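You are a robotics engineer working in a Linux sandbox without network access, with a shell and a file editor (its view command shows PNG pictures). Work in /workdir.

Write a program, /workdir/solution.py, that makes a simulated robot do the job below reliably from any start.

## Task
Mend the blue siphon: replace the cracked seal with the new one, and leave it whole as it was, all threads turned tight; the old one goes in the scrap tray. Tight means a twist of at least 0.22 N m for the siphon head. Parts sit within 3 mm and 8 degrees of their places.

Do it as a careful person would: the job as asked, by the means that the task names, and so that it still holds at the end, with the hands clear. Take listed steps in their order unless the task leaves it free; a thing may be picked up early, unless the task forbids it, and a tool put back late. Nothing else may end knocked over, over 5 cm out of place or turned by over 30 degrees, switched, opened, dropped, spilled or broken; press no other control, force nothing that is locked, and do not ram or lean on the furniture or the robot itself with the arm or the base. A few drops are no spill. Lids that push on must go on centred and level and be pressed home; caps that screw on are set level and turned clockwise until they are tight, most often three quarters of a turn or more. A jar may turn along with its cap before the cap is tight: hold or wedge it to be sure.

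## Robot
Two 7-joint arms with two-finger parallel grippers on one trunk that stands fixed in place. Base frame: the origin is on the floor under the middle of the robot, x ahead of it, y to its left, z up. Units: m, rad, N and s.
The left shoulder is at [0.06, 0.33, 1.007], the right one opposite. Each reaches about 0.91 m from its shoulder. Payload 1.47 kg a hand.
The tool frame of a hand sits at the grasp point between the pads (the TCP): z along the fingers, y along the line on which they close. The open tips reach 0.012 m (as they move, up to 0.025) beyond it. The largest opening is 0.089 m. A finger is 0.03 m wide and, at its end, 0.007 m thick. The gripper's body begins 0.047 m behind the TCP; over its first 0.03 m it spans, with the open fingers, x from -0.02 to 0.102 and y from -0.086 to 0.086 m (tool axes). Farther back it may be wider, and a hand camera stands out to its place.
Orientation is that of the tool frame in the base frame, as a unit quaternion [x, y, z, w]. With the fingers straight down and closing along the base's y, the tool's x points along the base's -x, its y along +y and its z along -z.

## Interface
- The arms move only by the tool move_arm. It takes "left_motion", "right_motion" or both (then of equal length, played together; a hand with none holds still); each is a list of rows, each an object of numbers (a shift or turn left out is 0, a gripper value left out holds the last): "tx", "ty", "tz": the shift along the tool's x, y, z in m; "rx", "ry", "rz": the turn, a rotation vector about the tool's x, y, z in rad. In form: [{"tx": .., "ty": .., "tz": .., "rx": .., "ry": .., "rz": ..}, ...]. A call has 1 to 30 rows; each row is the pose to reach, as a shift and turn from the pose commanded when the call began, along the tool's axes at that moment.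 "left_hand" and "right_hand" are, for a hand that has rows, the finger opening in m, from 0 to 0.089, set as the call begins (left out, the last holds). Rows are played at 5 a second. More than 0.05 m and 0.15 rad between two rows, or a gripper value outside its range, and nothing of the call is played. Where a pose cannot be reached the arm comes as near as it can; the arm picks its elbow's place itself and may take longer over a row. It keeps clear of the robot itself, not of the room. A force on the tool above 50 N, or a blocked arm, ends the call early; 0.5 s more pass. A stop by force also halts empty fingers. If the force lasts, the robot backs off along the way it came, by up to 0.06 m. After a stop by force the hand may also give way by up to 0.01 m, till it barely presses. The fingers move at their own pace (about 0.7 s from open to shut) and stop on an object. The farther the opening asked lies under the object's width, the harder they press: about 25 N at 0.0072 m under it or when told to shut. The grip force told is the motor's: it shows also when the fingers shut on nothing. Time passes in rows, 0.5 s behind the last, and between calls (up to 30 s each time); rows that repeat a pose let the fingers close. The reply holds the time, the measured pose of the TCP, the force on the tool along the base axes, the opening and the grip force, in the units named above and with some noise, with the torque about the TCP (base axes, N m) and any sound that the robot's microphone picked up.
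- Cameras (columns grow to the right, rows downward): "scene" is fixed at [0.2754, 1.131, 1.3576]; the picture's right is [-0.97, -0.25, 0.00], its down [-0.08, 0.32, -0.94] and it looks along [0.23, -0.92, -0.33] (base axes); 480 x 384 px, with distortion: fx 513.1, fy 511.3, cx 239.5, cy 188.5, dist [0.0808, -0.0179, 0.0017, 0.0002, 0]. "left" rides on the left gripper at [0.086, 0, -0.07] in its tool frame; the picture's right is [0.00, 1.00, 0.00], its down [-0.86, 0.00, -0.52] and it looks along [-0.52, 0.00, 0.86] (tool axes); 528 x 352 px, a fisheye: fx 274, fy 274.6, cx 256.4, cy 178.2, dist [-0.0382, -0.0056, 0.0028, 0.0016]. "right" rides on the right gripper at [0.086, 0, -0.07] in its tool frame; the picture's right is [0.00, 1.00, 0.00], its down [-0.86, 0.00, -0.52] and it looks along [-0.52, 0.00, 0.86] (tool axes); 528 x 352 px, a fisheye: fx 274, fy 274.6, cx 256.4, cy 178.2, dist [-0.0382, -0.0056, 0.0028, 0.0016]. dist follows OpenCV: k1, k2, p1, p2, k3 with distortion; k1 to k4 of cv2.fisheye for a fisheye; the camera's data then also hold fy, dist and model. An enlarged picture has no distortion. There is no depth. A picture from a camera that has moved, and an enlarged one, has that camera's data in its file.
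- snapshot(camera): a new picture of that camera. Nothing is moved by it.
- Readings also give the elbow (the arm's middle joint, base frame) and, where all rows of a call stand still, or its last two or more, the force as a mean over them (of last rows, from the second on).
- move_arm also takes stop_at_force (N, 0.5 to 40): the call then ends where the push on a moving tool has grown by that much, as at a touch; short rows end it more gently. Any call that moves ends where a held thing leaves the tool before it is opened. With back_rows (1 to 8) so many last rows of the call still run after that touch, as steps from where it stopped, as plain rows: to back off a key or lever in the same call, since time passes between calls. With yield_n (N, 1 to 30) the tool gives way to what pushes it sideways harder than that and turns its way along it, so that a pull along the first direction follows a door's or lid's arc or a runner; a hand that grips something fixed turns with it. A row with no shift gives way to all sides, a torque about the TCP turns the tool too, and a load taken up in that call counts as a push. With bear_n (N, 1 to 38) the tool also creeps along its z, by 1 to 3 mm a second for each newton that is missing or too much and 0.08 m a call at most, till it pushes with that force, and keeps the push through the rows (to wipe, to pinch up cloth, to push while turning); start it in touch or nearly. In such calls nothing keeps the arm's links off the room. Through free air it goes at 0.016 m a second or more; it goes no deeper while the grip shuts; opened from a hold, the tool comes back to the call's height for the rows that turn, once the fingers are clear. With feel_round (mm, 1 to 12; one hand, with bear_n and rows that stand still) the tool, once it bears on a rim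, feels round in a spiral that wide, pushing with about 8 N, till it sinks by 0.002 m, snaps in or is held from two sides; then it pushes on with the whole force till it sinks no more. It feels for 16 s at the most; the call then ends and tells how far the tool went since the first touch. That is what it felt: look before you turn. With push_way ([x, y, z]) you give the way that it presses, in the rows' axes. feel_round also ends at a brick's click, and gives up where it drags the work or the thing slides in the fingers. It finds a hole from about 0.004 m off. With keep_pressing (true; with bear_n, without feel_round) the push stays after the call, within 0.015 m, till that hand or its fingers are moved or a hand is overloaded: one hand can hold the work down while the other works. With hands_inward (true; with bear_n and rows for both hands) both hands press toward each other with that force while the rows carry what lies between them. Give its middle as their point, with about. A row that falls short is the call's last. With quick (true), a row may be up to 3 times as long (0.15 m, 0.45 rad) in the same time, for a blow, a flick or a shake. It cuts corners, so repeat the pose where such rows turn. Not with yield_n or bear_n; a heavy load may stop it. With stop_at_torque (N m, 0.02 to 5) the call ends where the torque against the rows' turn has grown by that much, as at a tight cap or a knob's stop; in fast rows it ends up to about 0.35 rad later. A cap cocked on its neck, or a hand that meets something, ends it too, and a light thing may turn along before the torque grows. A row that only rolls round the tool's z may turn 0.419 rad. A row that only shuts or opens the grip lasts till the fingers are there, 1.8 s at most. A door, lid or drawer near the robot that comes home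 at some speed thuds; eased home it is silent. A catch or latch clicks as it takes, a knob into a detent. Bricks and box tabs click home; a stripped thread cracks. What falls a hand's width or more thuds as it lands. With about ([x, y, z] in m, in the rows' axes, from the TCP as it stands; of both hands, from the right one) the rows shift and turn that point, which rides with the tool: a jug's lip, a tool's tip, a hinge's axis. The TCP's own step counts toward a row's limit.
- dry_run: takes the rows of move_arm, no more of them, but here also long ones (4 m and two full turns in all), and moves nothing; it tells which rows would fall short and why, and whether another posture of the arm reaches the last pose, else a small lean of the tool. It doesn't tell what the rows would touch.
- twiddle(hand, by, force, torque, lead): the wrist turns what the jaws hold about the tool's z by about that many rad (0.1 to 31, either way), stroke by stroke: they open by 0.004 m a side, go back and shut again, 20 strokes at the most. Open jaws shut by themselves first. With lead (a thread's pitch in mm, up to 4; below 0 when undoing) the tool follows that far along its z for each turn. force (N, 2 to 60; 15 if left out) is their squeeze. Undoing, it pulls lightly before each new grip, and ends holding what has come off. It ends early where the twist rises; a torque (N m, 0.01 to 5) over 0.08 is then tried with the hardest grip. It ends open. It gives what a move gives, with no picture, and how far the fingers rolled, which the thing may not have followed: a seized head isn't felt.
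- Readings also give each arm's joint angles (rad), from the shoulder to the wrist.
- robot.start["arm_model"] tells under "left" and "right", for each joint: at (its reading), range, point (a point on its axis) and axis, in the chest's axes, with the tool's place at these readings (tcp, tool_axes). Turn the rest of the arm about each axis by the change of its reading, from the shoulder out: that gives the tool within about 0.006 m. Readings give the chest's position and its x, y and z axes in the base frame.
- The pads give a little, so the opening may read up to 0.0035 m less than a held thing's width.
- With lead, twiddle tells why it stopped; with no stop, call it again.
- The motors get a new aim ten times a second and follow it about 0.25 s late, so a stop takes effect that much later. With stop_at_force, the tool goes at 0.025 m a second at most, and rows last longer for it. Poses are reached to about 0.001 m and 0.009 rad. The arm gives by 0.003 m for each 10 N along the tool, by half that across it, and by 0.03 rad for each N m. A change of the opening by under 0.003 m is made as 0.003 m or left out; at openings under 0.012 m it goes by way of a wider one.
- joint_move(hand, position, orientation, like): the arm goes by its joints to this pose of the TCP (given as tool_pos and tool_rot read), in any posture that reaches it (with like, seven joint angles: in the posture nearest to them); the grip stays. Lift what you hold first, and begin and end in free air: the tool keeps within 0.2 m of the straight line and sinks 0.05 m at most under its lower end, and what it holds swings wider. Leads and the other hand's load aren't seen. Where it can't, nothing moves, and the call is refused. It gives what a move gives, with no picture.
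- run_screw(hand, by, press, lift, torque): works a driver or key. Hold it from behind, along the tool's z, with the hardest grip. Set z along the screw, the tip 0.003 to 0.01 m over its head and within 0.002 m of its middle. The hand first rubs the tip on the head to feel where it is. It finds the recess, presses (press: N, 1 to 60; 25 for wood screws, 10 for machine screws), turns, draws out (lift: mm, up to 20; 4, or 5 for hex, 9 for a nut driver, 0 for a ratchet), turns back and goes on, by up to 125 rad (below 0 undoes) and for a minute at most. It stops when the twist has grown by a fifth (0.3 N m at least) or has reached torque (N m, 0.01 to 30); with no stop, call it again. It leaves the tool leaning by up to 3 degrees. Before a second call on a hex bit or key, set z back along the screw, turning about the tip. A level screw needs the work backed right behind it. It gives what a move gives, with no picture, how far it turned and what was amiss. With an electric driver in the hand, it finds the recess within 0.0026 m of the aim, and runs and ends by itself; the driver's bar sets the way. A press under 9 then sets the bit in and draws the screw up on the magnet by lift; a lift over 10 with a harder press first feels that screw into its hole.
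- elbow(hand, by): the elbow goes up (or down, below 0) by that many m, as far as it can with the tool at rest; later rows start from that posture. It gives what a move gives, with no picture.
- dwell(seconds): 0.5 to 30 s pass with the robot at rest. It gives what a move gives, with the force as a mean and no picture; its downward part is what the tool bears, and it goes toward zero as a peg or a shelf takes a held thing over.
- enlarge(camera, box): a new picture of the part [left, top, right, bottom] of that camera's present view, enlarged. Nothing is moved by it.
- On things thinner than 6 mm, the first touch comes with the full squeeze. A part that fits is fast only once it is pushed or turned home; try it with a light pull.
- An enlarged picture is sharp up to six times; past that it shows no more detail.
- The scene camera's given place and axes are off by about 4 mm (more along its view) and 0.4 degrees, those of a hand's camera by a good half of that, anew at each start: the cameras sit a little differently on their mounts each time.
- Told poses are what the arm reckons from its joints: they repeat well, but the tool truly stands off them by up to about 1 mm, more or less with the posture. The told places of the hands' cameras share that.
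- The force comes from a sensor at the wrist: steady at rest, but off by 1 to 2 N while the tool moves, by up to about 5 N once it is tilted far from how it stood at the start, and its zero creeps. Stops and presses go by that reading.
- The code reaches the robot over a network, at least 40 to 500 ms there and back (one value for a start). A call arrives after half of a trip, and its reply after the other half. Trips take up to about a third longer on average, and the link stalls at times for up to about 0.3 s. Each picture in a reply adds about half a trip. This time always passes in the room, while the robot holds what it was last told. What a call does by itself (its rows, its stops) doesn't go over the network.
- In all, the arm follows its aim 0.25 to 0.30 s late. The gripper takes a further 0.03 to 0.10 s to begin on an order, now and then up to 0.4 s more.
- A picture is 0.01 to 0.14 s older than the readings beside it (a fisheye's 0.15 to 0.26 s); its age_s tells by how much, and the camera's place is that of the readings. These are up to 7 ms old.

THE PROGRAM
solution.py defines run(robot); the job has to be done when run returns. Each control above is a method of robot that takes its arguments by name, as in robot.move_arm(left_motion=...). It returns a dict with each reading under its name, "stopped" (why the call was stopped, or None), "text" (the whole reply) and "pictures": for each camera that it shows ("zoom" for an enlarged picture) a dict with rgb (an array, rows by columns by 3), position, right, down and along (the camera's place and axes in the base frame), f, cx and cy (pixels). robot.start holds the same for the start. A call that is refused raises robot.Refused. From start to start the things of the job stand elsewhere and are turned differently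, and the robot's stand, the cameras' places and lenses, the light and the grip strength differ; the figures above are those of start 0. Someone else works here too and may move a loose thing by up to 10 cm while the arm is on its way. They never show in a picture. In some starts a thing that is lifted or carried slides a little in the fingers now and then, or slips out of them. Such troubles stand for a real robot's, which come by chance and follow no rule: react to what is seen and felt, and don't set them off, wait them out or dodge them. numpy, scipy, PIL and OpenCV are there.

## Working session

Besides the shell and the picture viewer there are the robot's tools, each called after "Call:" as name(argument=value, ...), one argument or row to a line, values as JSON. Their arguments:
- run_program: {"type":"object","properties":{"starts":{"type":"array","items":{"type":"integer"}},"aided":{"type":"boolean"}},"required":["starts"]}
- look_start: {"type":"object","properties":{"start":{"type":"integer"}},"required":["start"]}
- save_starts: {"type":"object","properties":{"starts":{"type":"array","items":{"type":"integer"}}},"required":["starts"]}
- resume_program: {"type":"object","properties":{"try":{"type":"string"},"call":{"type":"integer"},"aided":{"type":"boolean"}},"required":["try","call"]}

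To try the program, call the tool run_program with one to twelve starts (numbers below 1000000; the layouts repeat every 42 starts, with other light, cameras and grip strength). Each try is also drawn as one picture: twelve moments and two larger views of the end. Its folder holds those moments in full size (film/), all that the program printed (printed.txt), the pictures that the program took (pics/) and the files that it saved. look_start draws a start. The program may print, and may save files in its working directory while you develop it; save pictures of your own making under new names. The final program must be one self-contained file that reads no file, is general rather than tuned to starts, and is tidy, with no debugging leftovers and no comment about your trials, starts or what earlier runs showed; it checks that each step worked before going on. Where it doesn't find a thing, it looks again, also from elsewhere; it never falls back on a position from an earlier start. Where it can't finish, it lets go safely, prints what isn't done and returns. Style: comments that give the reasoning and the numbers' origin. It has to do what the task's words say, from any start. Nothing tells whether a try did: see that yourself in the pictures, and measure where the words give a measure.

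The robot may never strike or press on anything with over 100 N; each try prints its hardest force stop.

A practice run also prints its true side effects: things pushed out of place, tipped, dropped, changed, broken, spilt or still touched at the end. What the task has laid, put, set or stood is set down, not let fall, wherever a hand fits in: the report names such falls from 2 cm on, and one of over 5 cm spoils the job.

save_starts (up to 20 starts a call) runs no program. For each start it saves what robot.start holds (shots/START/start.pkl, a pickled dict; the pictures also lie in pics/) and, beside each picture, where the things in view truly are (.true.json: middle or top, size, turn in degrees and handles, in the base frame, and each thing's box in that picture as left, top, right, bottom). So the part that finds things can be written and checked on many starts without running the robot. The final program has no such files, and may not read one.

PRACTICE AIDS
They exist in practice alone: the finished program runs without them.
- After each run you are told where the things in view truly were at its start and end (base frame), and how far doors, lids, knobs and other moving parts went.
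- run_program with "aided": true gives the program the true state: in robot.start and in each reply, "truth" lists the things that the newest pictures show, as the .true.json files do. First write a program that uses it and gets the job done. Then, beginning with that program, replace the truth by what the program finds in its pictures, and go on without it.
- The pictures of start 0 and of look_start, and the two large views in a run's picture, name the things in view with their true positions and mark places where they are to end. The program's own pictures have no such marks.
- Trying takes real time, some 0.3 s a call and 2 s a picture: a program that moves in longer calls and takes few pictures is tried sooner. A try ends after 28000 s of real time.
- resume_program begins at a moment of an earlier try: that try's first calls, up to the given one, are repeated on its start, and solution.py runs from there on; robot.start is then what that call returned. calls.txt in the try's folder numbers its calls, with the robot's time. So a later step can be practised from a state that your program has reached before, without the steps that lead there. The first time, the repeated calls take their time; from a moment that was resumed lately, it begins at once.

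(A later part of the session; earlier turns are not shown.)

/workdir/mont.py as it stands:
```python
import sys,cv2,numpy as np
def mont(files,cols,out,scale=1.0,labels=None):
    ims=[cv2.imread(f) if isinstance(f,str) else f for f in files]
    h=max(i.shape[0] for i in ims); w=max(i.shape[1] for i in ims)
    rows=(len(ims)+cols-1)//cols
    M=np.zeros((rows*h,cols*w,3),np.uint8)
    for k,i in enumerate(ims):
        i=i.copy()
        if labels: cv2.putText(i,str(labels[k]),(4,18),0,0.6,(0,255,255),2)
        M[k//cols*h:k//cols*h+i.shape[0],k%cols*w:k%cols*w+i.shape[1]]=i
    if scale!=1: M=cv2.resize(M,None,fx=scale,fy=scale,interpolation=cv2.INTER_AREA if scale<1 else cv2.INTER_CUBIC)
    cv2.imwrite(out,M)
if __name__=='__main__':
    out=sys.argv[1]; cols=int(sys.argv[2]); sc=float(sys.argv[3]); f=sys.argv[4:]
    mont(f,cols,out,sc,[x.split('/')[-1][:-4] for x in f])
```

Call:
run_program(
  starts=[137,138,139,140,141,142,143,144,145,146,147,148],
  aided=false,
)

```text
start 137: the program ran to its end; ended at 688 s after 342 calls; force stops 0; side effects: none; picture: runs/066_start137/film.png
truly, at the start (base frame, m): siphon flask middle [0.597, 0.042, 0.829], turned -58.0 degrees; new seal middle [0.734, -0.078, 0.753], turned -121.0 degrees; siphon head middle [0.597, 0.042, 0.938], turned -58.0 degrees; scrap top [0.74, 0.155, 0.744], turned -90.0 degrees
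truly, at the end (base frame, m): siphon flask middle [0.598, 0.042, 0.829], turned -60.0 degrees; new seal middle [0.598, 0.041, 0.92], turned -68.0 degrees; brass valve middle [0.598, 0.041, 0.936], turned -75.0 degrees; siphon head middle [0.598, 0.041, 0.938], turned -59.0 degrees; cracked seal middle [0.74, 0.154, 0.753], turned -116.0 degrees; scrap top [0.74, 0.155, 0.744], turned -90.0 degrees
The siphon is mended.

start 138: the program ran to its end; ended at 620 s after 319 calls; force stops 0; side effects: none; picture: runs/066_start138/film.png
truly, at the start (base frame, m): siphon flask middle [0.456, -0.127, 0.829], turned -110.0 degrees; new seal middle [0.53, -0.263, 0.753], turned -75.0 degrees; siphon head middle [0.456, -0.127, 0.938], turned -110.0 degrees; scrap top [0.615, -0.06, 0.744], turned 36.0 degrees
truly, at the end (base frame, m): siphon flask middle [0.456, -0.127, 0.829], turned -107.0 degrees; new seal middle [0.457, -0.128, 0.92], turned -64.0 degrees; brass valve middle [0.457, -0.128, 0.936], turned -107.0 degrees; siphon head middle [0.456, -0.128, 0.938], turned -111.0 degrees; cracked seal middle [0.615, -0.061, 0.753], turned -109.0 degrees; scrap top [0.615, -0.06, 0.744], turned 36.0 degrees; grate bar middle [0.434, -0.43, 0.757], turned 0.0 degrees; grate bar middle [0.47, -0.43, 0.757], turned 0.0 degrees; grate bar middle [0.506, -0.43, 0.757], turned 0.0 degrees
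The siphon is mended.

start 139: the program ran to its end; ended at 657 s after 337 calls; force stops 0; side effects: none; picture: runs/066_start139/film.png
truly, at the start (base frame, m): siphon flask middle [0.501, 0.158, 0.829], turned -84.0 degrees; new seal middle [0.49, -0.067, 0.753], turned -88.0 degrees; siphon head middle [0.501, 0.157, 0.938], turned -84.0 degrees; scrap top [0.64, 0.155, 0.744], turned -90.0 degrees; spares dish middle [0.49, -0.067, 0.746], turned -88.0 degrees; grate bar middle [0.434, -0.28, 0.757], turned 0.0 degrees; grate bar middle [0.47, -0.28, 0.757], turned 0.0 degrees; grate bar middle [0.506, -0.28, 0.757], turned 0.0 degrees; grate bar middle [0.542, -0.28, 0.757], turned 0.0 degrees
truly, at the end (base frame, m): siphon flask middle [0.501, 0.158, 0.829], turned -83.0 degrees; new seal middle [0.501, 0.158, 0.92], turned -100.0 degrees; brass valve middle [0.502, 0.159, 0.936], turned 97.0 degrees; siphon head middle [0.501, 0.157, 0.938], turned -86.0 degrees; cracked seal middle [0.641, 0.155, 0.753], turned -81.0 degrees; scrap top [0.64, 0.155, 0.744], turned -90.0 degrees; firebrick middle [0.428, -0.433, 0.751], turned 0.0 degrees; grate bar middle [0.434, -0.28, 0.757], turned 0.0 degrees; firebrick middle [0.428, -0.519, 0.751], turned 0.0 degrees; grate bar middle [0.47, -0.28, 0.757], turned 0.0 degrees
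The siphon is mended.

start 140: the program ran to its end; ended at 563 s after 322 calls; force stops 0; side effects: none; picture: runs/066_start140/film.png
truly, at the start (base frame, m): siphon flask middle [0.55, 0.139, 0.829], turned -70.0 degrees; new seal middle [0.509, -0.058, 0.753], turned -72.0 degrees; siphon head middle [0.55, 0.138, 0.938], turned -70.0 degrees; scrap top [0.686, 0.103, 0.744], turned -106.0 degrees; grate bar middle [0.484, -0.23, 0.757], turned 0.0 degrees; spares dish middle [0.509, -0.058, 0.746], turned -72.0 degrees; grate bar middle [0.52, -0.23, 0.757], turned 0.0 degrees; grate bar middle [0.556, -0.23, 0.757], turned 0.0 degrees; grate bar middle [0.592, -0.23, 0.757], turned 0.0 degrees
truly, at the end (base frame, m): siphon flask middle [0.55, 0.138, 0.829], turned -69.0 degrees; new seal middle [0.55, 0.138, 0.92], turned -87.0 degrees; brass valve middle [0.55, 0.138, 0.936], turned -49.0 degrees; siphon head middle [0.551, 0.138, 0.938], turned -70.0 degrees; cracked seal middle [0.685, 0.102, 0.753], turned -128.0 degrees; scrap top [0.686, 0.103, 0.744], turned -106.0 degrees; firebrick middle [0.478, -0.383, 0.751], turned 0.0 degrees; firebrick middle [0.478, -0.469, 0.751], turned 0.0 degrees
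The siphon is mended.

start 141: the program ran to its end; ended at 626 s after 335 calls; force stops 0; side effects: none; picture: runs/066_start141/film.png
truly, at the start (base frame, m): siphon flask middle [0.382, -0.073, 0.829], turned -93.0 degrees; new seal middle [0.377, -0.184, 0.753], turned -86.0 degrees; siphon head middle [0.382, -0.073, 0.938], turned -93.0 degrees; scrap top [0.532, -0.065, 0.744], turned 28.0 degrees; grate bar middle [0.384, -0.38, 0.757], turned 0.0 degrees; grate bar middle [0.42, -0.38, 0.757], turned 0.0 degrees; grate bar middle [0.456, -0.38, 0.757], turned 0.0 degrees; spares dish middle [0.377, -0.184, 0.746], turned -86.0 degrees; grate bar middle [0.492, -0.38, 0.757], turned 0.0 degrees; grate bar middle [0.528, -0.38, 0.757], turned 0.0 degrees; bar rest middle [0.51, -0.38, 0.746], turned -90.0 degrees; grate bar middle [0.564, -0.38, 0.757], turned 0.0 degrees
truly, at the end (base frame, m): siphon flask middle [0.382, -0.072, 0.829], turned -91.0 degrees; new seal middle [0.383, -0.072, 0.92], turned -79.0 degrees; brass valve middle [0.383, -0.072, 0.936], turned -21.0 degrees; siphon head middle [0.382, -0.073, 0.938], turned -93.0 degrees; cracked seal middle [0.533, -0.064, 0.753], turned -90.0 degrees; scrap top [0.532, -0.065, 0.744], turned 28.0 degrees; grate bar middle [0.384, -0.38, 0.757], turned 0.0 degrees; grate bar middle [0.42, -0.38, 0.757], turned 0.0 degrees; grate bar middle [0.456, -0.38, 0.757], turned 0.0 degrees; firebrick middle [0.378, -0.533, 0.751], turned 0.0 degrees; grate bar middle [0.492, -0.38, 0.757], turned 0.0 degrees; grate bar middle [0.528, -0.38, 0.757], turned 0.0 degrees
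The siphon is mended.

start 142: the program ran to its end; ended at 867 s after 342 calls; force stops 0; side effects: none; picture: runs/066_start142/film.png
truly, at the start (base frame, m): siphon flask middle [0.42, 0.042, 0.829], turned -61.0 degrees; new seal middle [0.553, -0.085, 0.753], turned -91.0 degrees; siphon head middle [0.42, 0.042, 0.938], turned -61.0 degrees; scrap top [0.575, 0.052, 0.744], turned -72.0 degrees; grate bar middle [0.384, -0.28, 0.757], turned 0.0 degrees; grate bar middle [0.42, -0.28, 0.757], turned 0.0 degrees; grate bar middle [0.456, -0.28, 0.757], turned 0.0 degrees; grate bar middle [0.492, -0.28, 0.757], turned 0.0 degrees; spares dish middle [0.553, -0.085, 0.746], turned -91.0 degrees
truly, at the end (base frame, m): siphon flask middle [0.42, 0.042, 0.829], turned -61.0 degrees; new seal middle [0.42, 0.042, 0.92], turned -105.0 degrees; brass valve middle [0.42, 0.042, 0.936], turned 59.0 degrees; siphon head middle [0.553, -0.091, 0.769], turned -50.0 degrees; cracked seal middle [0.575, 0.053, 0.753], turned -61.0 degrees; scrap top [0.575, 0.052, 0.744], turned -72.0 degrees; firebrick middle [0.378, -0.433, 0.751], turned 0.0 degrees; grate bar middle [0.384, -0.28, 0.757], turned 0.0 degrees; firebrick middle [0.378, -0.519, 0.751], turned 0.0 degrees; grate bar middle [0.42, -0.28, 0.757], turned 0.0 degrees; grate bar middle [0.456, -0.28, 0.757], turned 0.0 degrees; grate bar middle [0.492, -0.28, 0.757], turned 0.0 degrees
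Stopped: the head is nowhere to be seen.
Not done: the head back on, tight.

start 143: the program ran to its end; ended at 692 s after 342 calls; force stops 0; side effects: none; picture: runs/066_start143/film.png
truly, at the start (base frame, m): siphon flask middle [0.614, 0.008, 0.829], turned -68.0 degrees; new seal middle [0.735, -0.049, 0.753], turned -90.0 degrees; siphon head middle [0.614, 0.007, 0.938], turned -68.0 degrees; scrap top [0.74, 0.105, 0.744], turned -90.0 degrees
truly, at the end (base frame, m): siphon flask middle [0.612, 0.008, 0.829], turned -68.0 degrees; new seal middle [0.613, 0.008, 0.92], turned -80.0 degrees; brass valve middle [0.612, 0.009, 0.936], turned -86.0 degrees; siphon head middle [0.613, 0.008, 0.938], turned -67.0 degrees; cracked seal middle [0.741, 0.105, 0.753], turned -54.0 degrees; scrap top [0.74, 0.105, 0.744], turned -90.0 degrees
The siphon is mended.

start 144: the program ran to its end; ended at 579 s after 328 calls; force stops 0; side effects: none; picture: runs/066_start144/film.png
truly, at the start (base frame, m): siphon flask middle [0.675, -0.065, 0.829], turned -88.0 degrees; new seal middle [0.636, -0.255, 0.753], turned -79.0 degrees; siphon head middle [0.675, -0.066, 0.938], turned -88.0 degrees; scrap top [0.499, -0.114, 0.744], turned 128.0 degrees
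truly, at the end (base frame, m): siphon flask middle [0.675, -0.065, 0.829], turned -87.0 degrees; new seal middle [0.675, -0.065, 0.92], turned -76.0 degrees; brass valve middle [0.676, -0.065, 0.936], turned -88.0 degrees; siphon head middle [0.675, -0.066, 0.938], turned -89.0 degrees; cracked seal middle [0.499, -0.114, 0.753], turned -86.0 degrees; scrap top [0.499, -0.114, 0.744], turned 128.0 degrees; grate bar middle [0.434, -0.43, 0.757], turned 0.0 degrees; grate bar middle [0.47, -0.43, 0.757], turned 0.0 degrees; grate bar middle [0.506, -0.43, 0.757], turned 0.0 degrees
The siphon is mended.

start 145: the program ran to its end; ended at 614 s after 361 calls; force stops 0; side effects: none; picture: runs/066_start145/film.png
truly, at the start (base frame, m): siphon flask middle [0.482, 0.099, 0.829], turned -67.0 degrees; new seal middle [0.583, -0.153, 0.753], turned -90.0 degrees; siphon head middle [0.482, 0.098, 0.938], turned -67.0 degrees; scrap top [0.629, -0.014, 0.744], turned -28.0 degrees
truly, at the end (base frame, m): siphon flask middle [0.48, 0.098, 0.829], turned -60.0 degrees; new seal middle [0.48, 0.098, 0.92], turned -76.0 degrees; brass valve middle [0.479, 0.098, 0.936], turned -156.0 degrees; siphon head middle [0.48, 0.098, 0.938], turned -68.0 degrees; cracked seal middle [0.63, -0.015, 0.753], turned -66.0 degrees; scrap top [0.629, -0.014, 0.744], turned -28.0 degrees; grate bar middle [0.434, -0.33, 0.757], turned 0.0 degrees; firebrick middle [0.428, -0.483, 0.751], turned 0.0 degrees; grate bar middle [0.47, -0.33, 0.757], turned 0.0 degrees; grate bar middle [0.506, -0.33, 0.757], turned 0.0 degrees; firebrick middle [0.428, -0.569, 0.751], turned 0.0 degrees
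The siphon is mended.

start 146: the program ran to its end; ended at 571 s after 318 calls; force stops 0; side effects: none; picture: runs/066_start146/film.png
truly, at the start (base frame, m): siphon flask middle [0.452, -0.028, 0.829], turned -121.0 degrees; new seal middle [0.485, -0.167, 0.753], turned -88.0 degrees; siphon head middle [0.452, -0.029, 0.938], turned -121.0 degrees; scrap top [0.64, 0.055, 0.744], turned -90.0 degrees; spares dish middle [0.485, -0.167, 0.746], turned -88.0 degrees; grate bar middle [0.434, -0.38, 0.757], turned 0.0 degrees; grate bar middle [0.47, -0.38, 0.757], turned 0.0 degrees
truly, at the end (base frame, m): siphon flask middle [0.451, -0.027, 0.829], turned -118.0 degrees; new seal middle [0.452, -0.027, 0.92], turned -72.0 degrees; brass valve middle [0.451, -0.028, 0.936], turned -128.0 degrees; siphon head middle [0.451, -0.028, 0.938], turned -121.0 degrees; cracked seal middle [0.64, 0.056, 0.753], turned -122.0 degrees; scrap top [0.64, 0.055, 0.744], turned -90.0 degrees; grate bar middle [0.434, -0.38, 0.757], turned 0.0 degrees; grate bar middle [0.47, -0.38, 0.757], turned 0.0 degrees; firebrick middle [0.428, -0.533, 0.751], turned 0.0 degrees; grate bar middle [0.506, -0.38, 0.757], turned 0.0 degrees
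The siphon is mended.

start 147: the program ran to its end; ended at 630 s after 345 calls; force stops 0; side effects: none; picture: runs/066_start147/film.png
truly, at the start (base frame, m): siphon flask middle [0.569, 0.092, 0.829], turned -77.0 degrees; new seal middle [0.699, -0.14, 0.753], turned -121.0 degrees; siphon head middle [0.569, 0.091, 0.938], turned -77.0 degrees; scrap top [0.74, 0.105, 0.744], turned -90.0 degrees; grate bar middle [0.534, -0.33, 0.757], turned 0.0 degrees
truly, at the end (base frame, m): siphon flask middle [0.568, 0.092, 0.829], turned -77.0 degrees; new seal middle [0.567, 0.092, 0.92], turned -61.0 degrees; brass valve middle [0.567, 0.092, 0.936], turned 5.0 degrees; siphon head middle [0.568, 0.092, 0.938], turned -79.0 degrees; cracked seal middle [0.74, 0.104, 0.753], turned -41.0 degrees; scrap top [0.74, 0.105, 0.744], turned -90.0 degrees
The siphon is mended.

start 148: the program ran to its end; ended at 642 s after 361 calls; force stops 0; side effects: none; picture: runs/066_start148/film.png
truly, at the start (base frame, m): siphon flask middle [0.516, -0.02, 0.829], turned -46.0 degrees; new seal middle [0.674, -0.021, 0.753], turned -111.0 degrees; siphon head middle [0.516, -0.02, 0.938], turned -46.0 degrees; scrap top [0.69, 0.105, 0.744], turned -90.0 degrees; grate bar middle [0.484, -0.33, 0.757], turned 0.0 degrees; grate bar middle [0.52, -0.33, 0.757], turned 0.0 degrees; grate bar middle [0.556, -0.33, 0.757], turned 0.0 degrees
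truly, at the end (base frame, m): siphon flask middle [0.513, -0.02, 0.829], turned -45.0 degrees; new seal middle [0.512, -0.02, 0.92], turned -118.0 degrees; brass valve middle [0.512, -0.02, 0.936], turned -86.0 degrees; siphon head middle [0.514, -0.02, 0.938], turned -47.0 degrees; cracked seal middle [0.69, 0.105, 0.753], turned -56.0 degrees; scrap top [0.691, 0.104, 0.744], turned -90.0 degrees; grate bar middle [0.484, -0.33, 0.757], turned 0.0 degrees; firebrick middle [0.478, -0.483, 0.751], turned 0.0 degrees
The siphon is mended.
```

```bash
cd /workdir; cat runs/066_start142/log.txt | cut -c1-260 | tail -70; ls runs/066_start142 runs/066_start142/pics | head -120
```

```text
313 look l head NONE None
316 look l head NONE None
320 scan left head    -> [array([444.1,  70.4, 740. ])]
323 look l head NONE None
328 look l head NONE None
332 scan left head    -> []
335 scan left head    -> []
338 scan left head    -> []
338 Traceback (most recent call last):
  File "solution.py", line 1640, in mend
    self.step()
    ~~~~~~~~~^^
  File "solution.py", line 1761, in step
    dump(self); return _step(self)
                       ~~~~~^^^^^^
  File "solution.py", line 1632, in step
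    elif self.set_head_on():
         ~~~~~~~~~~~~~~~~^^
  File "solution.py", line 1737, in g
    res = f(self, *a, **k)
  File "solution.py", line 1569, in set_head_on
    self.hold_flask(yaw)
    ~~~~~~~~~~~~~~~^^^^^
  File "solution.py", line 1454, in hold_flask
    self.find_flask(self.turner, look_yaw)
    ~~~~~~~~~~~~~~~^^^^^^^^^^^^^^^^^^^^^^^
  File "solution.py", line 1123, in find_flask
    lie = self.find(arm, thing, yaw)
  File "solution.py", line 1106, in find
    lie = self.measure(arm, thing, guess, yaw)
  File "solution.py", line 1052, in measure
    view, lie = self.look(arm, thing, guess, poses[0])
                ~~~~~~~~~^^^^^^^^^^^^^^^^^^^^^^^^^^^^^
  File "solution.py", line 1720, in look
    view, lie = _look(self, arm, thing, guess, pose); r = self.robot
                ~~~~~^^^^^^^^^^^^^^^^^^^^^^^^^^^^^^^
  File "solution.py", line 1024, in look
    self.travel(arm, pose)
    ~~~~~~~~~~~^^^^^^^^^^^
  File "solution.py", line 954, in travel
    stopped = self.cross(arm, goal)
  File "solution.py", line 946, in cross
    stopped = arm.go(leg, step=0.025 if arm.load else 0.04)
  File "solution.py", line 689, in go
    stopped = self.play(poses[first:first + size], opening if first == 0 else None, **options)
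  File "solution.py", line 677, in play
    raise Dropped(f"the {self.load.name} has slipped out of the fingers")
<run_path>.Dropped: the head has slipped out of the fingers

During handling of the above exception, another exception occurred:

Traceback (most recent call last):
  File "solution.py", line 1783, in mend
    try: _mend(self)
         ~~~~~^^^^^^
  File "solution.py", line 1642, in mend
    self.recover()
    ~~~~~~~~~~~~^^
  File "solution.py", line 1737, in g
    res = f(self, *a, **k)
  File "solution.py", line 1281, in recover
    self.check(arm, part)
    ~~~~~~~~~~^^^^^^^^^^^
  File "solution.py", line 1406, in check
    lie = self.find(arm, part, yaw)
  File "solution.py", line 1112, in find
    raise Unfinished(f"the {thing.name} is nowhere to be seen")
<run_path>.Unfinished: the head is nowhere to be seen

338 calls 338
runs/066_start142:
calls.txt
film
film.png
log.txt
looks.json
moves.txt
pics
printed.txt
solution.py
state_0.pkl
state_126.pkl
state_151.pkl
state_181.pkl
state_207.pkl
state_241.pkl

runs/066_start142/pics:
000_left.json
000_left.png
000_right.json
000_right.png
000_scene.json
000_scene.png
008_zoom.json
008_zoom.png
013_zoom.json
013_zoom.png
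018_zoom.json
018_zoom.png
022_zoom.json
022_zoom.png
028_zoom.json
028_zoom.png
036_zoom.json
036_zoom.png
051_zoom.json
051_zoom.png
066_zoom.json
066_zoom.png
082_zoom.json
082_zoom.png
097_zoom.json
097_zoom.png
112_zoom.json
112_zoom.png
126_zoom.json
126_zoom.png
157_zoom.json
157_zoom.png
163_zoom.json
163_zoom.png
166_zoom.json
166_zoom.png
185_zoom.json
185_zoom.png
190_zoom.json
190_zoom.png
193_zoom.json
193_zoom.png
203_zoom.json
203_zoom.png
214_zoom.json
214_zoom.png
217_zoom.json
217_zoom.png
222_zoom.json
222_zoom.png
225_zoom.json
225_zoom.png
235_zoom.json
235_zoom.png
245_zoom.json
245_zoom.png
251_zoom.json
251_zoom.png
254_zoom.json
254_zoom.png
264_zoom.json
264_zoom.png
282_zoom.json
282_zoom.png
287_zoom.json
287_zoom.png
292_zoom.json
292_zoom.png
304_zoom.json
304_zoom.png
308_zoom.json
308_zoom.png
311_zoom.json
311_zoom.png
315_zoom.json
315_zoom.png
318_zoom.json
318_zoom.png
321_zoom.json
321_zoom.png
325_zoom.json
325_zoom.png
328_zoom.json
328_zoom.png
332_zoom.json
332_zoom.png
335_zoom.json
335_zoom.png
339_zoom.json
339_zoom.png
342_zoom.json
342_zoom.png
345_zoom.json
345_zoom.png
349_zoom.json
349_zoom.png
352_zoom.json
352_zoom.png
356_zoom.json
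356_zoom.png
359_zoom.json
359_zoom.png
```

View /workdir/runs/066_start142/film.png

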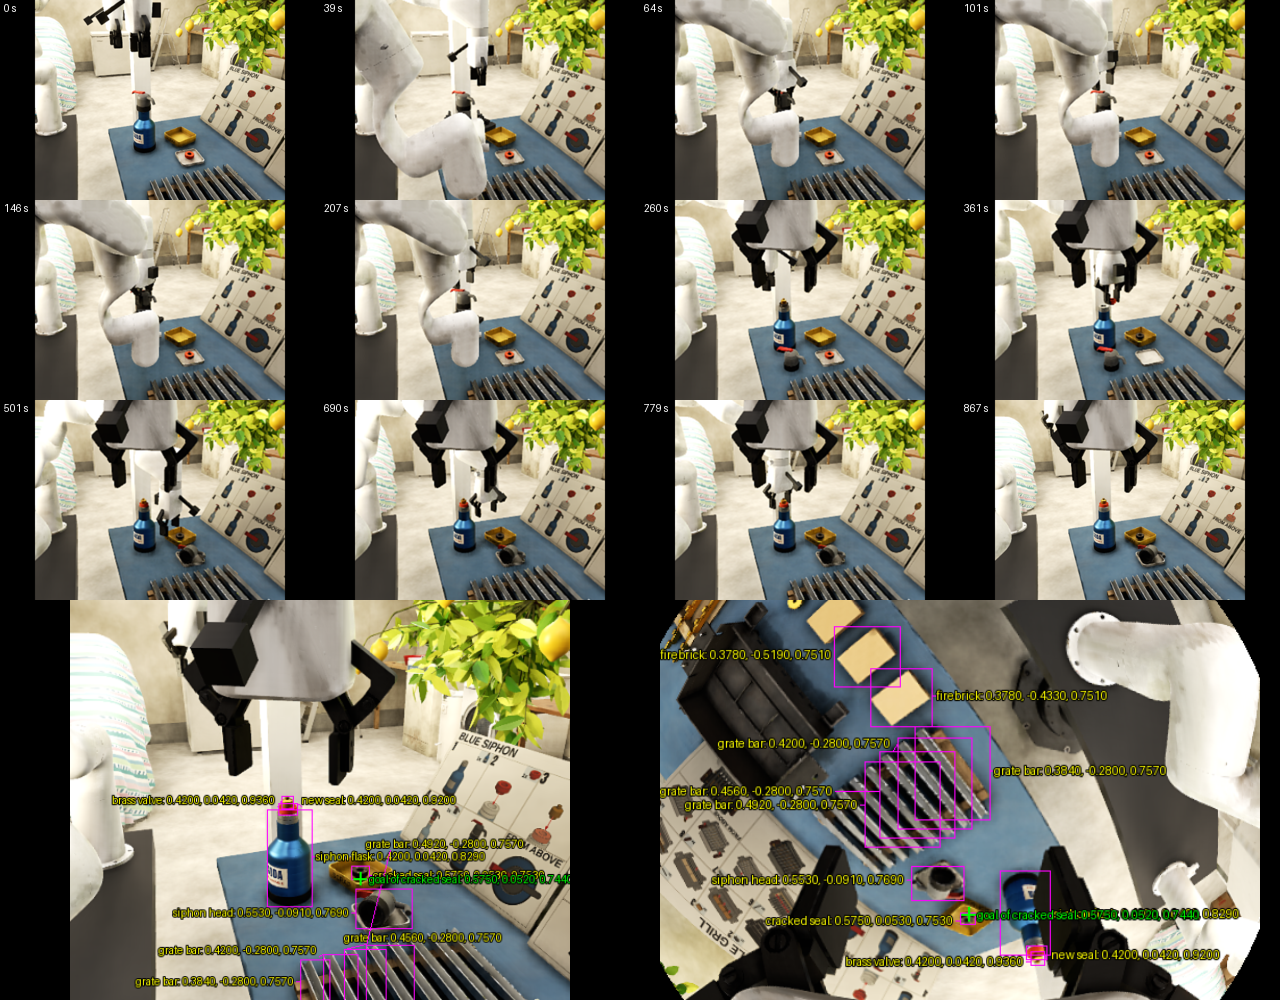

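```bash
cd /workdir && grep -n "" runs/066_start142/log.txt | cut -c1-230 | sed -n 45,90p; grep -E "^(24[0-9]|25[0-9]|26[0-9]) " runs/066_start142/moves.txt | cut -c1-260; python3 mont.py my/m142.png 5 0.6 runs/066_start142/pics/{282,287,292,304,308,311,315,318,321,325,328,332,335,339,342,345,349,352,356,359}_zoom.png
```

```text
45:224 seating_yaw left  -> 271
46:228 lower left  -> 5.40
47:228   tap 5.40
48:230   tap 5.60
49:232   tap 5.80
50:234   tap 5.00
51:236   tap -0.10
52:241 look l valve yaw 271 [419.9  42.3 935.5] y 119.8 lean 0 q [1.0] dguess [ 0.5 -0.1 -0. ]
53:241 move valve flask -> None
54:246 look l head yaw 150 [409.  -87.8 775.3] y -49.5 lean 0 q [0.87] dguess [-0.1 -0.1  0.3]
55:256 take left head  -> True
56:257   ! left stopped in row 5 (left hand): the held thing left the tool; the commanded pose is now the measured one []
57:262 look l head NONE None
58:265 look l head NONE None
59:268 scan left head    -> [array([530.4, -77.7, 740. ])]
60:271 look l head yaw 130 [542.5 -84.7 780.5] y -102.8 lean 65 q [0.2] dguess [  6.6 -38.4  25.9]
61:274 look l head NONE None
62:277 look l head NONE None
63:280 scan left head    -> []
64:283 scan left head    -> [array([564.6,  18. , 744. ]), array([604.4,  15.8, 740. ])]
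65:286 look l head NONE None
66:289 look l head NONE None
67:292 look l head NONE None
68:295 look l head NONE None
69:298 scan left head    -> [array([576.5,  75.3, 744. ]), array([548.9,  50.1, 744. ]), array([589.3,  33.2, 744. ])]
70:301 look l head NONE None
71:304 look l head NONE None
72:307 look l head NONE None
73:310 look l head NONE None
74:313 look l head NONE None
75:316 look l head NONE None
76:320 scan left head    -> [array([444.1,  70.4, 740. ])]
77:323 look l head NONE None
78:328 look l head NONE None
79:332 scan left head    -> []
80:335 scan left head    -> []
81:338 scan left head    -> []
82:338 Traceback (most recent call last):
83:  File "solution.py", line 1640, in mend
84:    self.step()
85:    ~~~~~~~~~^^
86:  File "solution.py", line 1761, in step
87:    dump(self); return _step(self)
88:                       ~~~~~^^^^^^
89:  File "solution.py", line 1632, in step
90:    elif self.set_head_on():
242 t432.3 l n4 [0.4207, -0.0131, 1.0058] yaw -88.7 tilt 0.0 F[-0.1, 0.2, 0.1] T[-0.04, -0.01, -0.01] w0.076 0.0 q[0.508, 0.073, 0.262, 1.847, -0.021, 1.223, 2.368] el[0.116, 0.2831, 1.2961]  []
243 t436.2 l n16 [0.3608, -0.0604, 0.8662] yaw 150.3 tilt -0.2 F[-0.3, 0.1, 0.4] T[-0.02, -0.02, 0.0] w0.076 0.1 q[0.494, 0.223, 0.44, 2.096, -0.129, 0.85, 0.492] el[0.1471, 0.2581, 1.282]  []
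244 t437.2 l n1 [0.3615, -0.0605, 0.8576] yaw 150.6 tilt -0.1 F[-0.2, 0.1, 0.4] T[-0.03, -0.03, 0.0] w0.076 0.0 q[0.496, 0.239, 0.435, 2.101, -0.14, 0.829, 0.503] el[0.151, 0.2548, 1.2799]  []
247 t440.4 l n1 [0.3612, -0.0603, 0.8718] yaw 150.6 tilt -0.1 F[-0.5, 0.7, 0.0] T[-0.09, -0.07, -0.01] w0.076 0.0 q[0.492, 0.213, 0.44, 2.091, -0.122, 0.864, 0.49] el[0.1451, 0.259, 1.2831]  []
248 t441.8 l n3 [0.4092, -0.0878, 0.8723] yaw 130.5 tilt 0.1 F[-0.1, 0.0, 0.2] T[-0.02, 0.0, -0.01] w0.076 0.0 q[0.466, 0.38, 0.452, 1.873, -0.199, 0.932, 0.147] el[0.186, 0.241, 1.262]  []
249 t442.9 l n1 [0.4088, -0.0884, 0.8428] yaw 130.6 tilt 0.1 F[-0.3, 0.0, -0.1] T[-0.01, -0.03, -0.01] w0.076 0.1 q[0.48, 0.428, 0.436, 1.899, -0.229, 0.864, 0.169] el[0.1959, 0.2341, 1.2541]  []
252 t447.3 l n9 [0.409, -0.0873, 0.8024] yaw 130.7 tilt 0.2 F[-0.2, 0.1, 0.2] T[-0.03, -0.02, 0.0] w0.076 0.0 q[0.497, 0.497, 0.408, 1.922, -0.271, 0.773, 0.195] el[0.21, 0.2251, 1.2411]  []
253 t449.0 l n5 [0.4093, -0.0878, 0.782] yaw 130.7 tilt 0.1 F[-0.2, -0.1, 0.4] T[-0.01, -0.02, 0.0] w0.076 0.1 q[0.51, 0.538, 0.391, 1.927, -0.293, 0.73, 0.209] el[0.218, 0.219, 1.2339]  []
254 t450.9 l n4 [0.4093, -0.088, 0.783] yaw 130.4 tilt 0.1 F[-0.2, -0.6, 2.7] T[-0.06, -0.02, 0.02] w0.0488 18.3 q[0.511, 0.538, 0.391, 1.923, -0.295, 0.735, 0.208] el[0.2171, 0.2189, 1.234]  []
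255 t452.7 l n5 [0.4089, -0.0876, 0.7941] yaw 130.4 tilt 0.0 F[-0.3, -0.1, -0.6] T[0.0, -0.03, -0.01] w0.0488 18.0 q[0.506, 0.515, 0.4, 1.923, -0.283, 0.759, 0.201] el[0.2131, 0.222, 1.2381]  []
256 t454.2 l n4 [0.4088, -0.0874, 0.8275] yaw 130.4 tilt 0.0 F[-0.2, -0.1, -0.8] T[-0.01, -0.02, 0.0] w0.0488 18.0 q[0.489, 0.45, 0.422, 1.911, -0.244, 0.831, 0.176] el[0.2008, 0.2311, 1.2501]  []
257 t455.9 l n8 [0.408, -0.0882, 0.9417] yaw 130.4 tilt 0.3 F[-0.2, 0.0, 0.1] T[-0.02, -0.01, 0.0] w0.046 0.1 q[0.461, 0.291, 0.468, 1.78, -0.147, 1.1, 0.112] el[0.165, 0.251, 1.274] stopped in row 5 (left hand): the held thing left the tool; the commanded pos
258 t458.0 l n6 [0.408, -0.088, 0.9916] yaw 130.4 tilt 0.3 F[-0.2, 0.1, 0.4] T[-0.03, -0.02, -0.01] w0.046 0.1 q[0.459, 0.258, 0.475, 1.679, -0.124, 1.232, 0.096] el[0.157, 0.2551, 1.2779]  []
259 t459.9 l n4 [0.4081, -0.0878, 0.9914] yaw 130.4 tilt 0.1 F[-0.2, -0.1, 0.4] T[-0.01, -0.01, -0.01] w0.076 0.0 q[0.459, 0.258, 0.475, 1.679, -0.124, 1.232, 0.096] el[0.157, 0.2551, 1.2779]  []
260 t461.4 l n4 [0.3599, -0.0606, 0.8573] yaw 150.5 tilt -0.3 F[-0.1, 0.1, 0.0] T[-0.04, 0.0, -0.01] w0.076 0.1 q[0.499, 0.239, 0.435, 2.103, -0.136, 0.831, 0.497] el[0.1509, 0.255, 1.2801]  []
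263 t471.9 l n12 [0.38, -0.136, 0.8565] yaw -119.7 tilt 0.1 F[-0.1, 0.2, 0.4] T[-0.05, -0.01, -0.01] w0.076 0.1 q[0.799, 0.44, 0.194, 1.792, -0.106, 0.918, 2.091] el[0.1719, 0.2, 1.2499]  []
266 t482.8 l n14 [0.3967, -0.0745, 1.0222] yaw 130.4 tilt 0.2 F[0.1, -0.1, 0.0] T[-0.01, 0.02, -0.01] w0.076 0.1 q[0.494, 0.175, 0.419, 1.686, -0.072, 1.293, 0.063] el[0.1361, 0.2651, 1.2871]  []
269 t501.0 l n5 [0.495, -0.0353, 0.8566] yaw 130.6 tilt 0.0 F[-0.4, 0.2, 0.1] T[-0.05, -0.04, 0.0] w0.076 0.0 q[0.417, 0.463, 0.321, 1.778, -0.175, 0.929, -0.051] el[0.2129, 0.2438, 1.247]  []
```

View /workdir/my/m142.png

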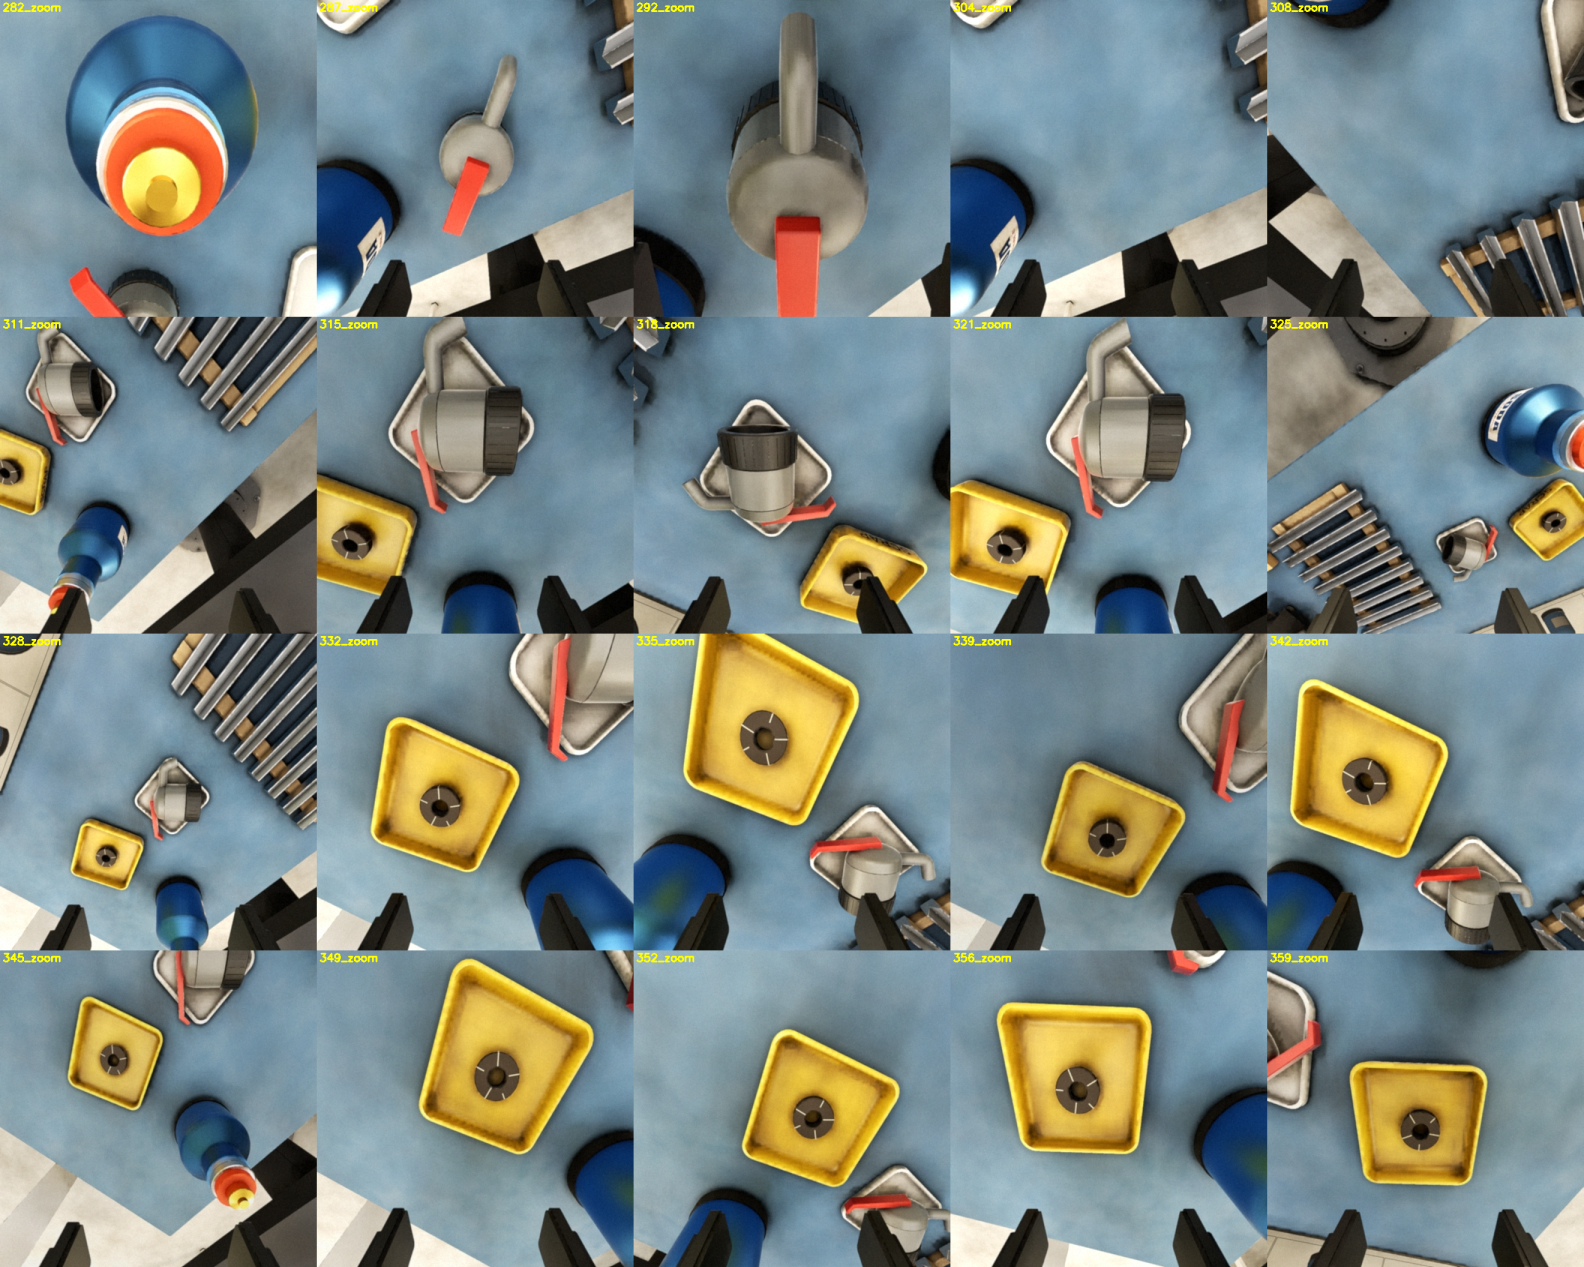

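```bash
cd /workdir && cat h12.py | head -70; ls runs | sed 's/_.*//' | uniq -c | tail -22; for d in runs/05[5-9]_* runs/06[0-46]_*; do if grep -q "left the tool" $d/moves.txt 2>/dev/null; then echo "== $d"; grep "left the tool" $d/moves.txt | cut -c1-150; fi; done
```

```text
from h5 import *
def one(l):
    v=view_of(l); g=Lie(np.array(l['guess']),np.array(l['gaxes']))
    T={t.name:t for t in (HEAD,VALVE,NEW_SEAL,OLD_SEAL)}[l['kind']]
    lie=recognise(v,T,g,.035 if T is HEAD else .025)
    if lie is None: return None
    lie=levelled(v,T,lie,floor_of(T,g))
    return np.arccos(np.clip(lie.axes[2,2],-1,1))/DEG, apart(lie.place({HEAD:.035,VALVE:.0125}.get(T,.009)*UP),l['truth']['centre'])*1000
if __name__=='__main__':
    L=[l for l in all_looks(sys.argv[1]) if l['kind'] in sys.argv[2].split(',') and l['truth']]
    with Pool() as P: R=P.map(one,L)
    ok=0
    for l,r in zip(L,R):
        d=apart(l['guess'],l['truth']['centre'])
        if r and abs(r[0]-l['truth']['tilt'])<8 and r[1]<5 or (r is None and d>.06): ok+=1
        else: print(l['png'][5:],l['call'],l['kind'],'d %.0f'%(d*1000),l['truth']['tilt'],r)
    print(ok,len(L))
      1 045
      1 046
      1 047
      1 048
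      1 049
      1 050
      1 051
      1 052
      1 053
      1 054
      1 055
     12 056
     12 057
     12 058
     12 059
     12 060
     12 061
      4 062
     12 063
     12 064
     12 065
     12 066
== runs/057_start62
129 t248.9 r n5 [0.4997, 0.0762, 1.0011] yaw -77.7 tilt -0.1 F[0.2, 0.1, 0.1] T[0.01, 0.02, 0.01] w0.018 0.0 q[0.475, 0.463, 0.368, 1.356, -0.164, 1.3
256 t451.7 l n5 [0.5157, 0.0896, 0.8055] yaw 90.2 tilt 54.9 F[0.6, -0.9, 0.3] T[0.09, 0.06, -0.05] w0.018 0.0 q[-1.035, 1.216, 1.216, 2.265, -0.372, 0
== runs/058_start66
213 t374.5 l n8 [0.4529, 0.2076, 0.9939] yaw -67.4 tilt -0.0 F[-0.4, 0.0, -0.3] T[-0.01, -0.04, -0.01] w0.0175 0.0 q[1.908, 0.86, -1.986, 2.128, 0.77,
== runs/058_start67
127 t274.6 l n5 [0.5958, 0.0163, 0.9673] yaw -60.3 tilt -0.1 F[0.3, 0.6, -0.1] T[-0.08, 0.03, 0.0] w0.0167 0.1 q[1.274, 1.005, -1.412, 1.251, 0.988, 1
== runs/058_start71
183 t364.9 l n4 [0.6705, -0.0341, 0.777] yaw 169.3 tilt -0.1 F[-0.1, 0.0, -0.1] T[-0.01, -0.01, 0.0] w0.0311 8.2 q[0.81, 1.25, -0.716, 0.778, 0.709, 1
== runs/058_start74
117 t271.4 r n4 [0.4781, -0.0091, 0.9997] yaw -163.2 tilt -0.3 F[-0.3, 0.0, 0.4] T[0.0, -0.04, 0.0] w0.0456 0.0 q[0.522, 0.182, 0.147, 1.724, -0.031, 
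== runs/059_start83
107 t224.6 l n7 [0.5003, 0.1604, 0.8974] yaw -41.2 tilt -0.1 F[-0.4, 0.3, 0.3] T[-0.03, -0.07, 0.0] w0.0451 0.0 q[1.707, 0.803, -1.581, 2.08, 0.873, 1
== runs/059_start85
179 t353.1 l n4 [0.4648, -0.0975, 0.7765] yaw -147.0 tilt 0.1 F[0.4, -0.1, -0.4] T[0.03, 0.06, 0.01] w0.0313 6.2 q[1.52, 0.887, -0.89, 1.674, 0.803, 0
== runs/059_start87
191 t366.4 r n4 [0.6557, -0.0914, 0.7767] yaw 52.0 tilt -0.2 F[0.1, 0.5, -0.2] T[-0.08, 0.03, -0.01] w0.0307 6.8 q[0.354, 0.803, 0.037, 1.431, -0.035,
269 t534.5 r n4 [0.5239, -0.0036, 0.9437] yaw 168.2 tilt 0.0 F[0.1, 0.5, 0.1] T[-0.08, 0.03, 0.0] w0.0312 8.1 q[0.344, 0.361, 0.319, 1.66, -0.124, 1.1
== runs/059_start88
205 t356.9 l n4 [0.4198, 0.0399, 0.8178] yaw -78.9 tilt 0.1 F[-0.3, -0.2, 0.3] T[0.02, -0.04, -0.01] w0.0168 0.1 q[1.908, 0.686, -1.306, 2.196, 0.855,
== runs/060_start90
148 t277.1 r n4 [0.479, -0.0471, 0.944] yaw 143.5 tilt 0.0 F[-0.2, -0.1, 0.1] T[0.01, -0.03, 0.0] w0.0308 7.1 q[0.974, 0.152, -0.401, 1.939, 0.066, 1.
== runs/060_start91
178 t316.5 r n4 [0.3886, -0.1927, 0.7763] yaw -86.5 tilt 0.0 F[-0.1, 0.4, 0.4] T[-0.04, 0.0, 0.0] w0.0304 5.0 q[0.162, 0.033, 0.23, 2.66, -0.014, 0.45
206 t357.5 r n8 [0.6473, -0.1209, 0.9102] yaw -70.5 tilt -0.1 F[-0.1, 0.4, 0.4] T[-0.07, 0.0, 0.01] w0.0176 0.0 q[0.173, 0.583, 0.229, 1.415, -0.138, 
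== runs/060_start93
127 t242.1 l n4 [0.3975, 0.0101, 1.0013] yaw -123.5 tilt -0.1 F[0.2, 0.1, -0.3] T[0.01, 0.02, 0.0] w0.0168 0.0 q[0.482, -0.037, 0.272, 1.981, 0.012, 1
== runs/060_start94
147 t302.9 l n4 [0.4467, 0.1529, 0.9438] yaw -114.4 tilt 0.4 F[-0.4, -0.2, -0.1] T[0.03, -0.05, 0.0] w0.0313 6.1 q[1.323, -0.185, -0.853, 2.239, -0.16
178 t351.9 l n4 [0.5332, -0.1135, 0.7763] yaw -123.1 tilt -0.4 F[-0.4, -0.2, -0.3] T[0.02, -0.08, 0.01] w0.0304 9.6 q[1.14, 0.92, -0.562, 1.363, 0.534
== runs/060_start99
227 t428.1 r n8 [0.5929, -0.2389, 0.9947] yaw -170.4 tilt 0.2 F[-0.5, -0.1, 0.2] T[0.03, -0.07, -0.01] w0.018 0.1 q[0.07, 0.22, 0.11, 1.691, -0.024, 1
== runs/062_start1002
371 t884.3 l n4 [0.4854, -0.0077, 0.7808] yaw 62.5 tilt -24.8 F[-0.5, -0.6, 0.6] T[0.03, -0.08, -0.03] w0.0308 6.7 q[0.375, 0.681, 0.532, 1.749, -0.82
== runs/062_start1004
462 t1155.8 r n10 [0.5769, 0.0603, 0.8148] yaw 146.1 tilt 14.3 F[-0.5, 0.1, -0.1] T[0.0, -0.09, 0.03] w0.0275 0.1 q[-1.667, -1.164, 1.953, 1.433, 0.90
== runs/063_start113
182 t348.6 l n4 [0.671, -0.0339, 0.7777] yaw 169.4 tilt 3.9 F[0.1, 0.0, 0.1] T[-0.02, -0.01, 0.01] w0.0304 10.4 q[0.85, 1.141, -0.616, 0.974, 0.595, 1
== runs/063_start118
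148 t281.1 r n4 [0.4841, -0.0823, 0.944] yaw -79.5 tilt -0.1 F[0.2, -0.1, 0.0] T[0.01, 0.03, 0.0] w0.0304 5.5 q[0.337, 0.096, 0.199, 1.997, -0.023, 1.
178 t326.0 r n4 [0.5746, -0.2052, 0.7774] yaw -96.3 tilt 0.1 F[0.3, -0.1, -0.1] T[0.03, 0.06, 0.0] w0.0297 6.8 q[0.112, 0.476, 0.131, 1.995, -0.091, 0
== runs/063_start119
224 t416.6 r n8 [0.5355, -0.1643, 0.906] yaw 68.8 tilt -0.3 F[-0.8, 0.4, 0.4] T[-0.09, -0.1, -0.02] w0.0181 0.1 q[0.354, 0.173, -0.021, 2.014, 0.005, 
== runs/064_start131
253 t447.5 l n4 [0.5283, -0.073, 0.8276] yaw -129.4 tilt 0.2 F[0.0, 0.0, 0.2] T[0.0, 0.0, -0.01] w0.0465 0.0 q[1.429, 0.96, -1.044, 1.496, 0.866, 1.19
== runs/064_start132
206 t379.9 r n4 [0.5972, -0.0203, 0.8182] yaw 149.9 tilt -0.1 F[-0.2, -0.4, -0.6] T[0.06, -0.04, -0.01] w0.018 0.1 q[0.712, 0.682, -0.243, 1.531, 0.18
228 t413.2 r n4 [0.5865, -0.0405, 0.8175] yaw 60.9 tilt 0.2 F[0.0, -0.1, -0.5] T[0.02, 0.0, -0.01] w0.018 0.0 q[0.927, 0.677, -0.525, 1.63, 0.396, 0.9
330 t575.7 r n8 [0.6323, -0.2644, 0.9642] yaw 136.6 tilt 0.2 F[0.0, -0.3, -0.5] T[0.05, -0.02, -0.02] w0.0455 0.0 q[0.382, 0.374, -0.325, 1.585, 0.126
== runs/064_start134
188 t351.7 l n4 [0.6251, -0.094, 0.777] yaw 153.2 tilt 0.4 F[0.3, 0.1, 0.4] T[-0.01, -0.02, 0.01] w0.03 8.4 q[0.942, 1.206, -0.695, 0.866, 0.682, 1.24
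== runs/066_start137
217 t424.5 r n5 [0.5319, -0.0727, 0.7856] yaw 108.2 tilt 0.2 F[0.1, -0.4, -0.2] T[0.06, 0.02, 0.0] w0.0177 0.1 q[0.028, 0.539, 0.506, 1.95, -0.379, 0.
== runs/066_start138
148 t296.2 r n4 [0.4562, -0.1284, 0.9437] yaw -33.5 tilt 0.3 F[-0.3, 0.1, 0.0] T[-0.02, -0.04, -0.01] w0.0305 4.8 q[0.03, -0.063, 0.431, 2.175, 0.038,
== runs/066_start139
149 t295.8 l n4 [0.501, 0.1577, 0.9436] yaw 138.8 tilt 0.0 F[-0.1, 0.2, -0.1] T[-0.02, -0.01, 0.0] w0.0301 6.6 q[0.56, 0.037, -0.188, 2.068, 0.007, 1.
== runs/066_start142
257 t455.9 l n8 [0.408, -0.0882, 0.9417] yaw 130.4 tilt 0.3 F[-0.2, 0.0, 0.1] T[-0.02, -0.01, 0.0] w0.046 0.1 q[0.461, 0.291, 0.468, 1.78, -0.147, 1.1
== runs/066_start148
190 t342.7 l n4 [0.673, -0.021, 0.7771] yaw -80.0 tilt -0.1 F[0.2, 0.0, 1.0] T[0.0, 0.03, -0.01] w0.0302 9.4 q[0.248, 1.196, 0.632, 0.852, -0.618, 1.2
```

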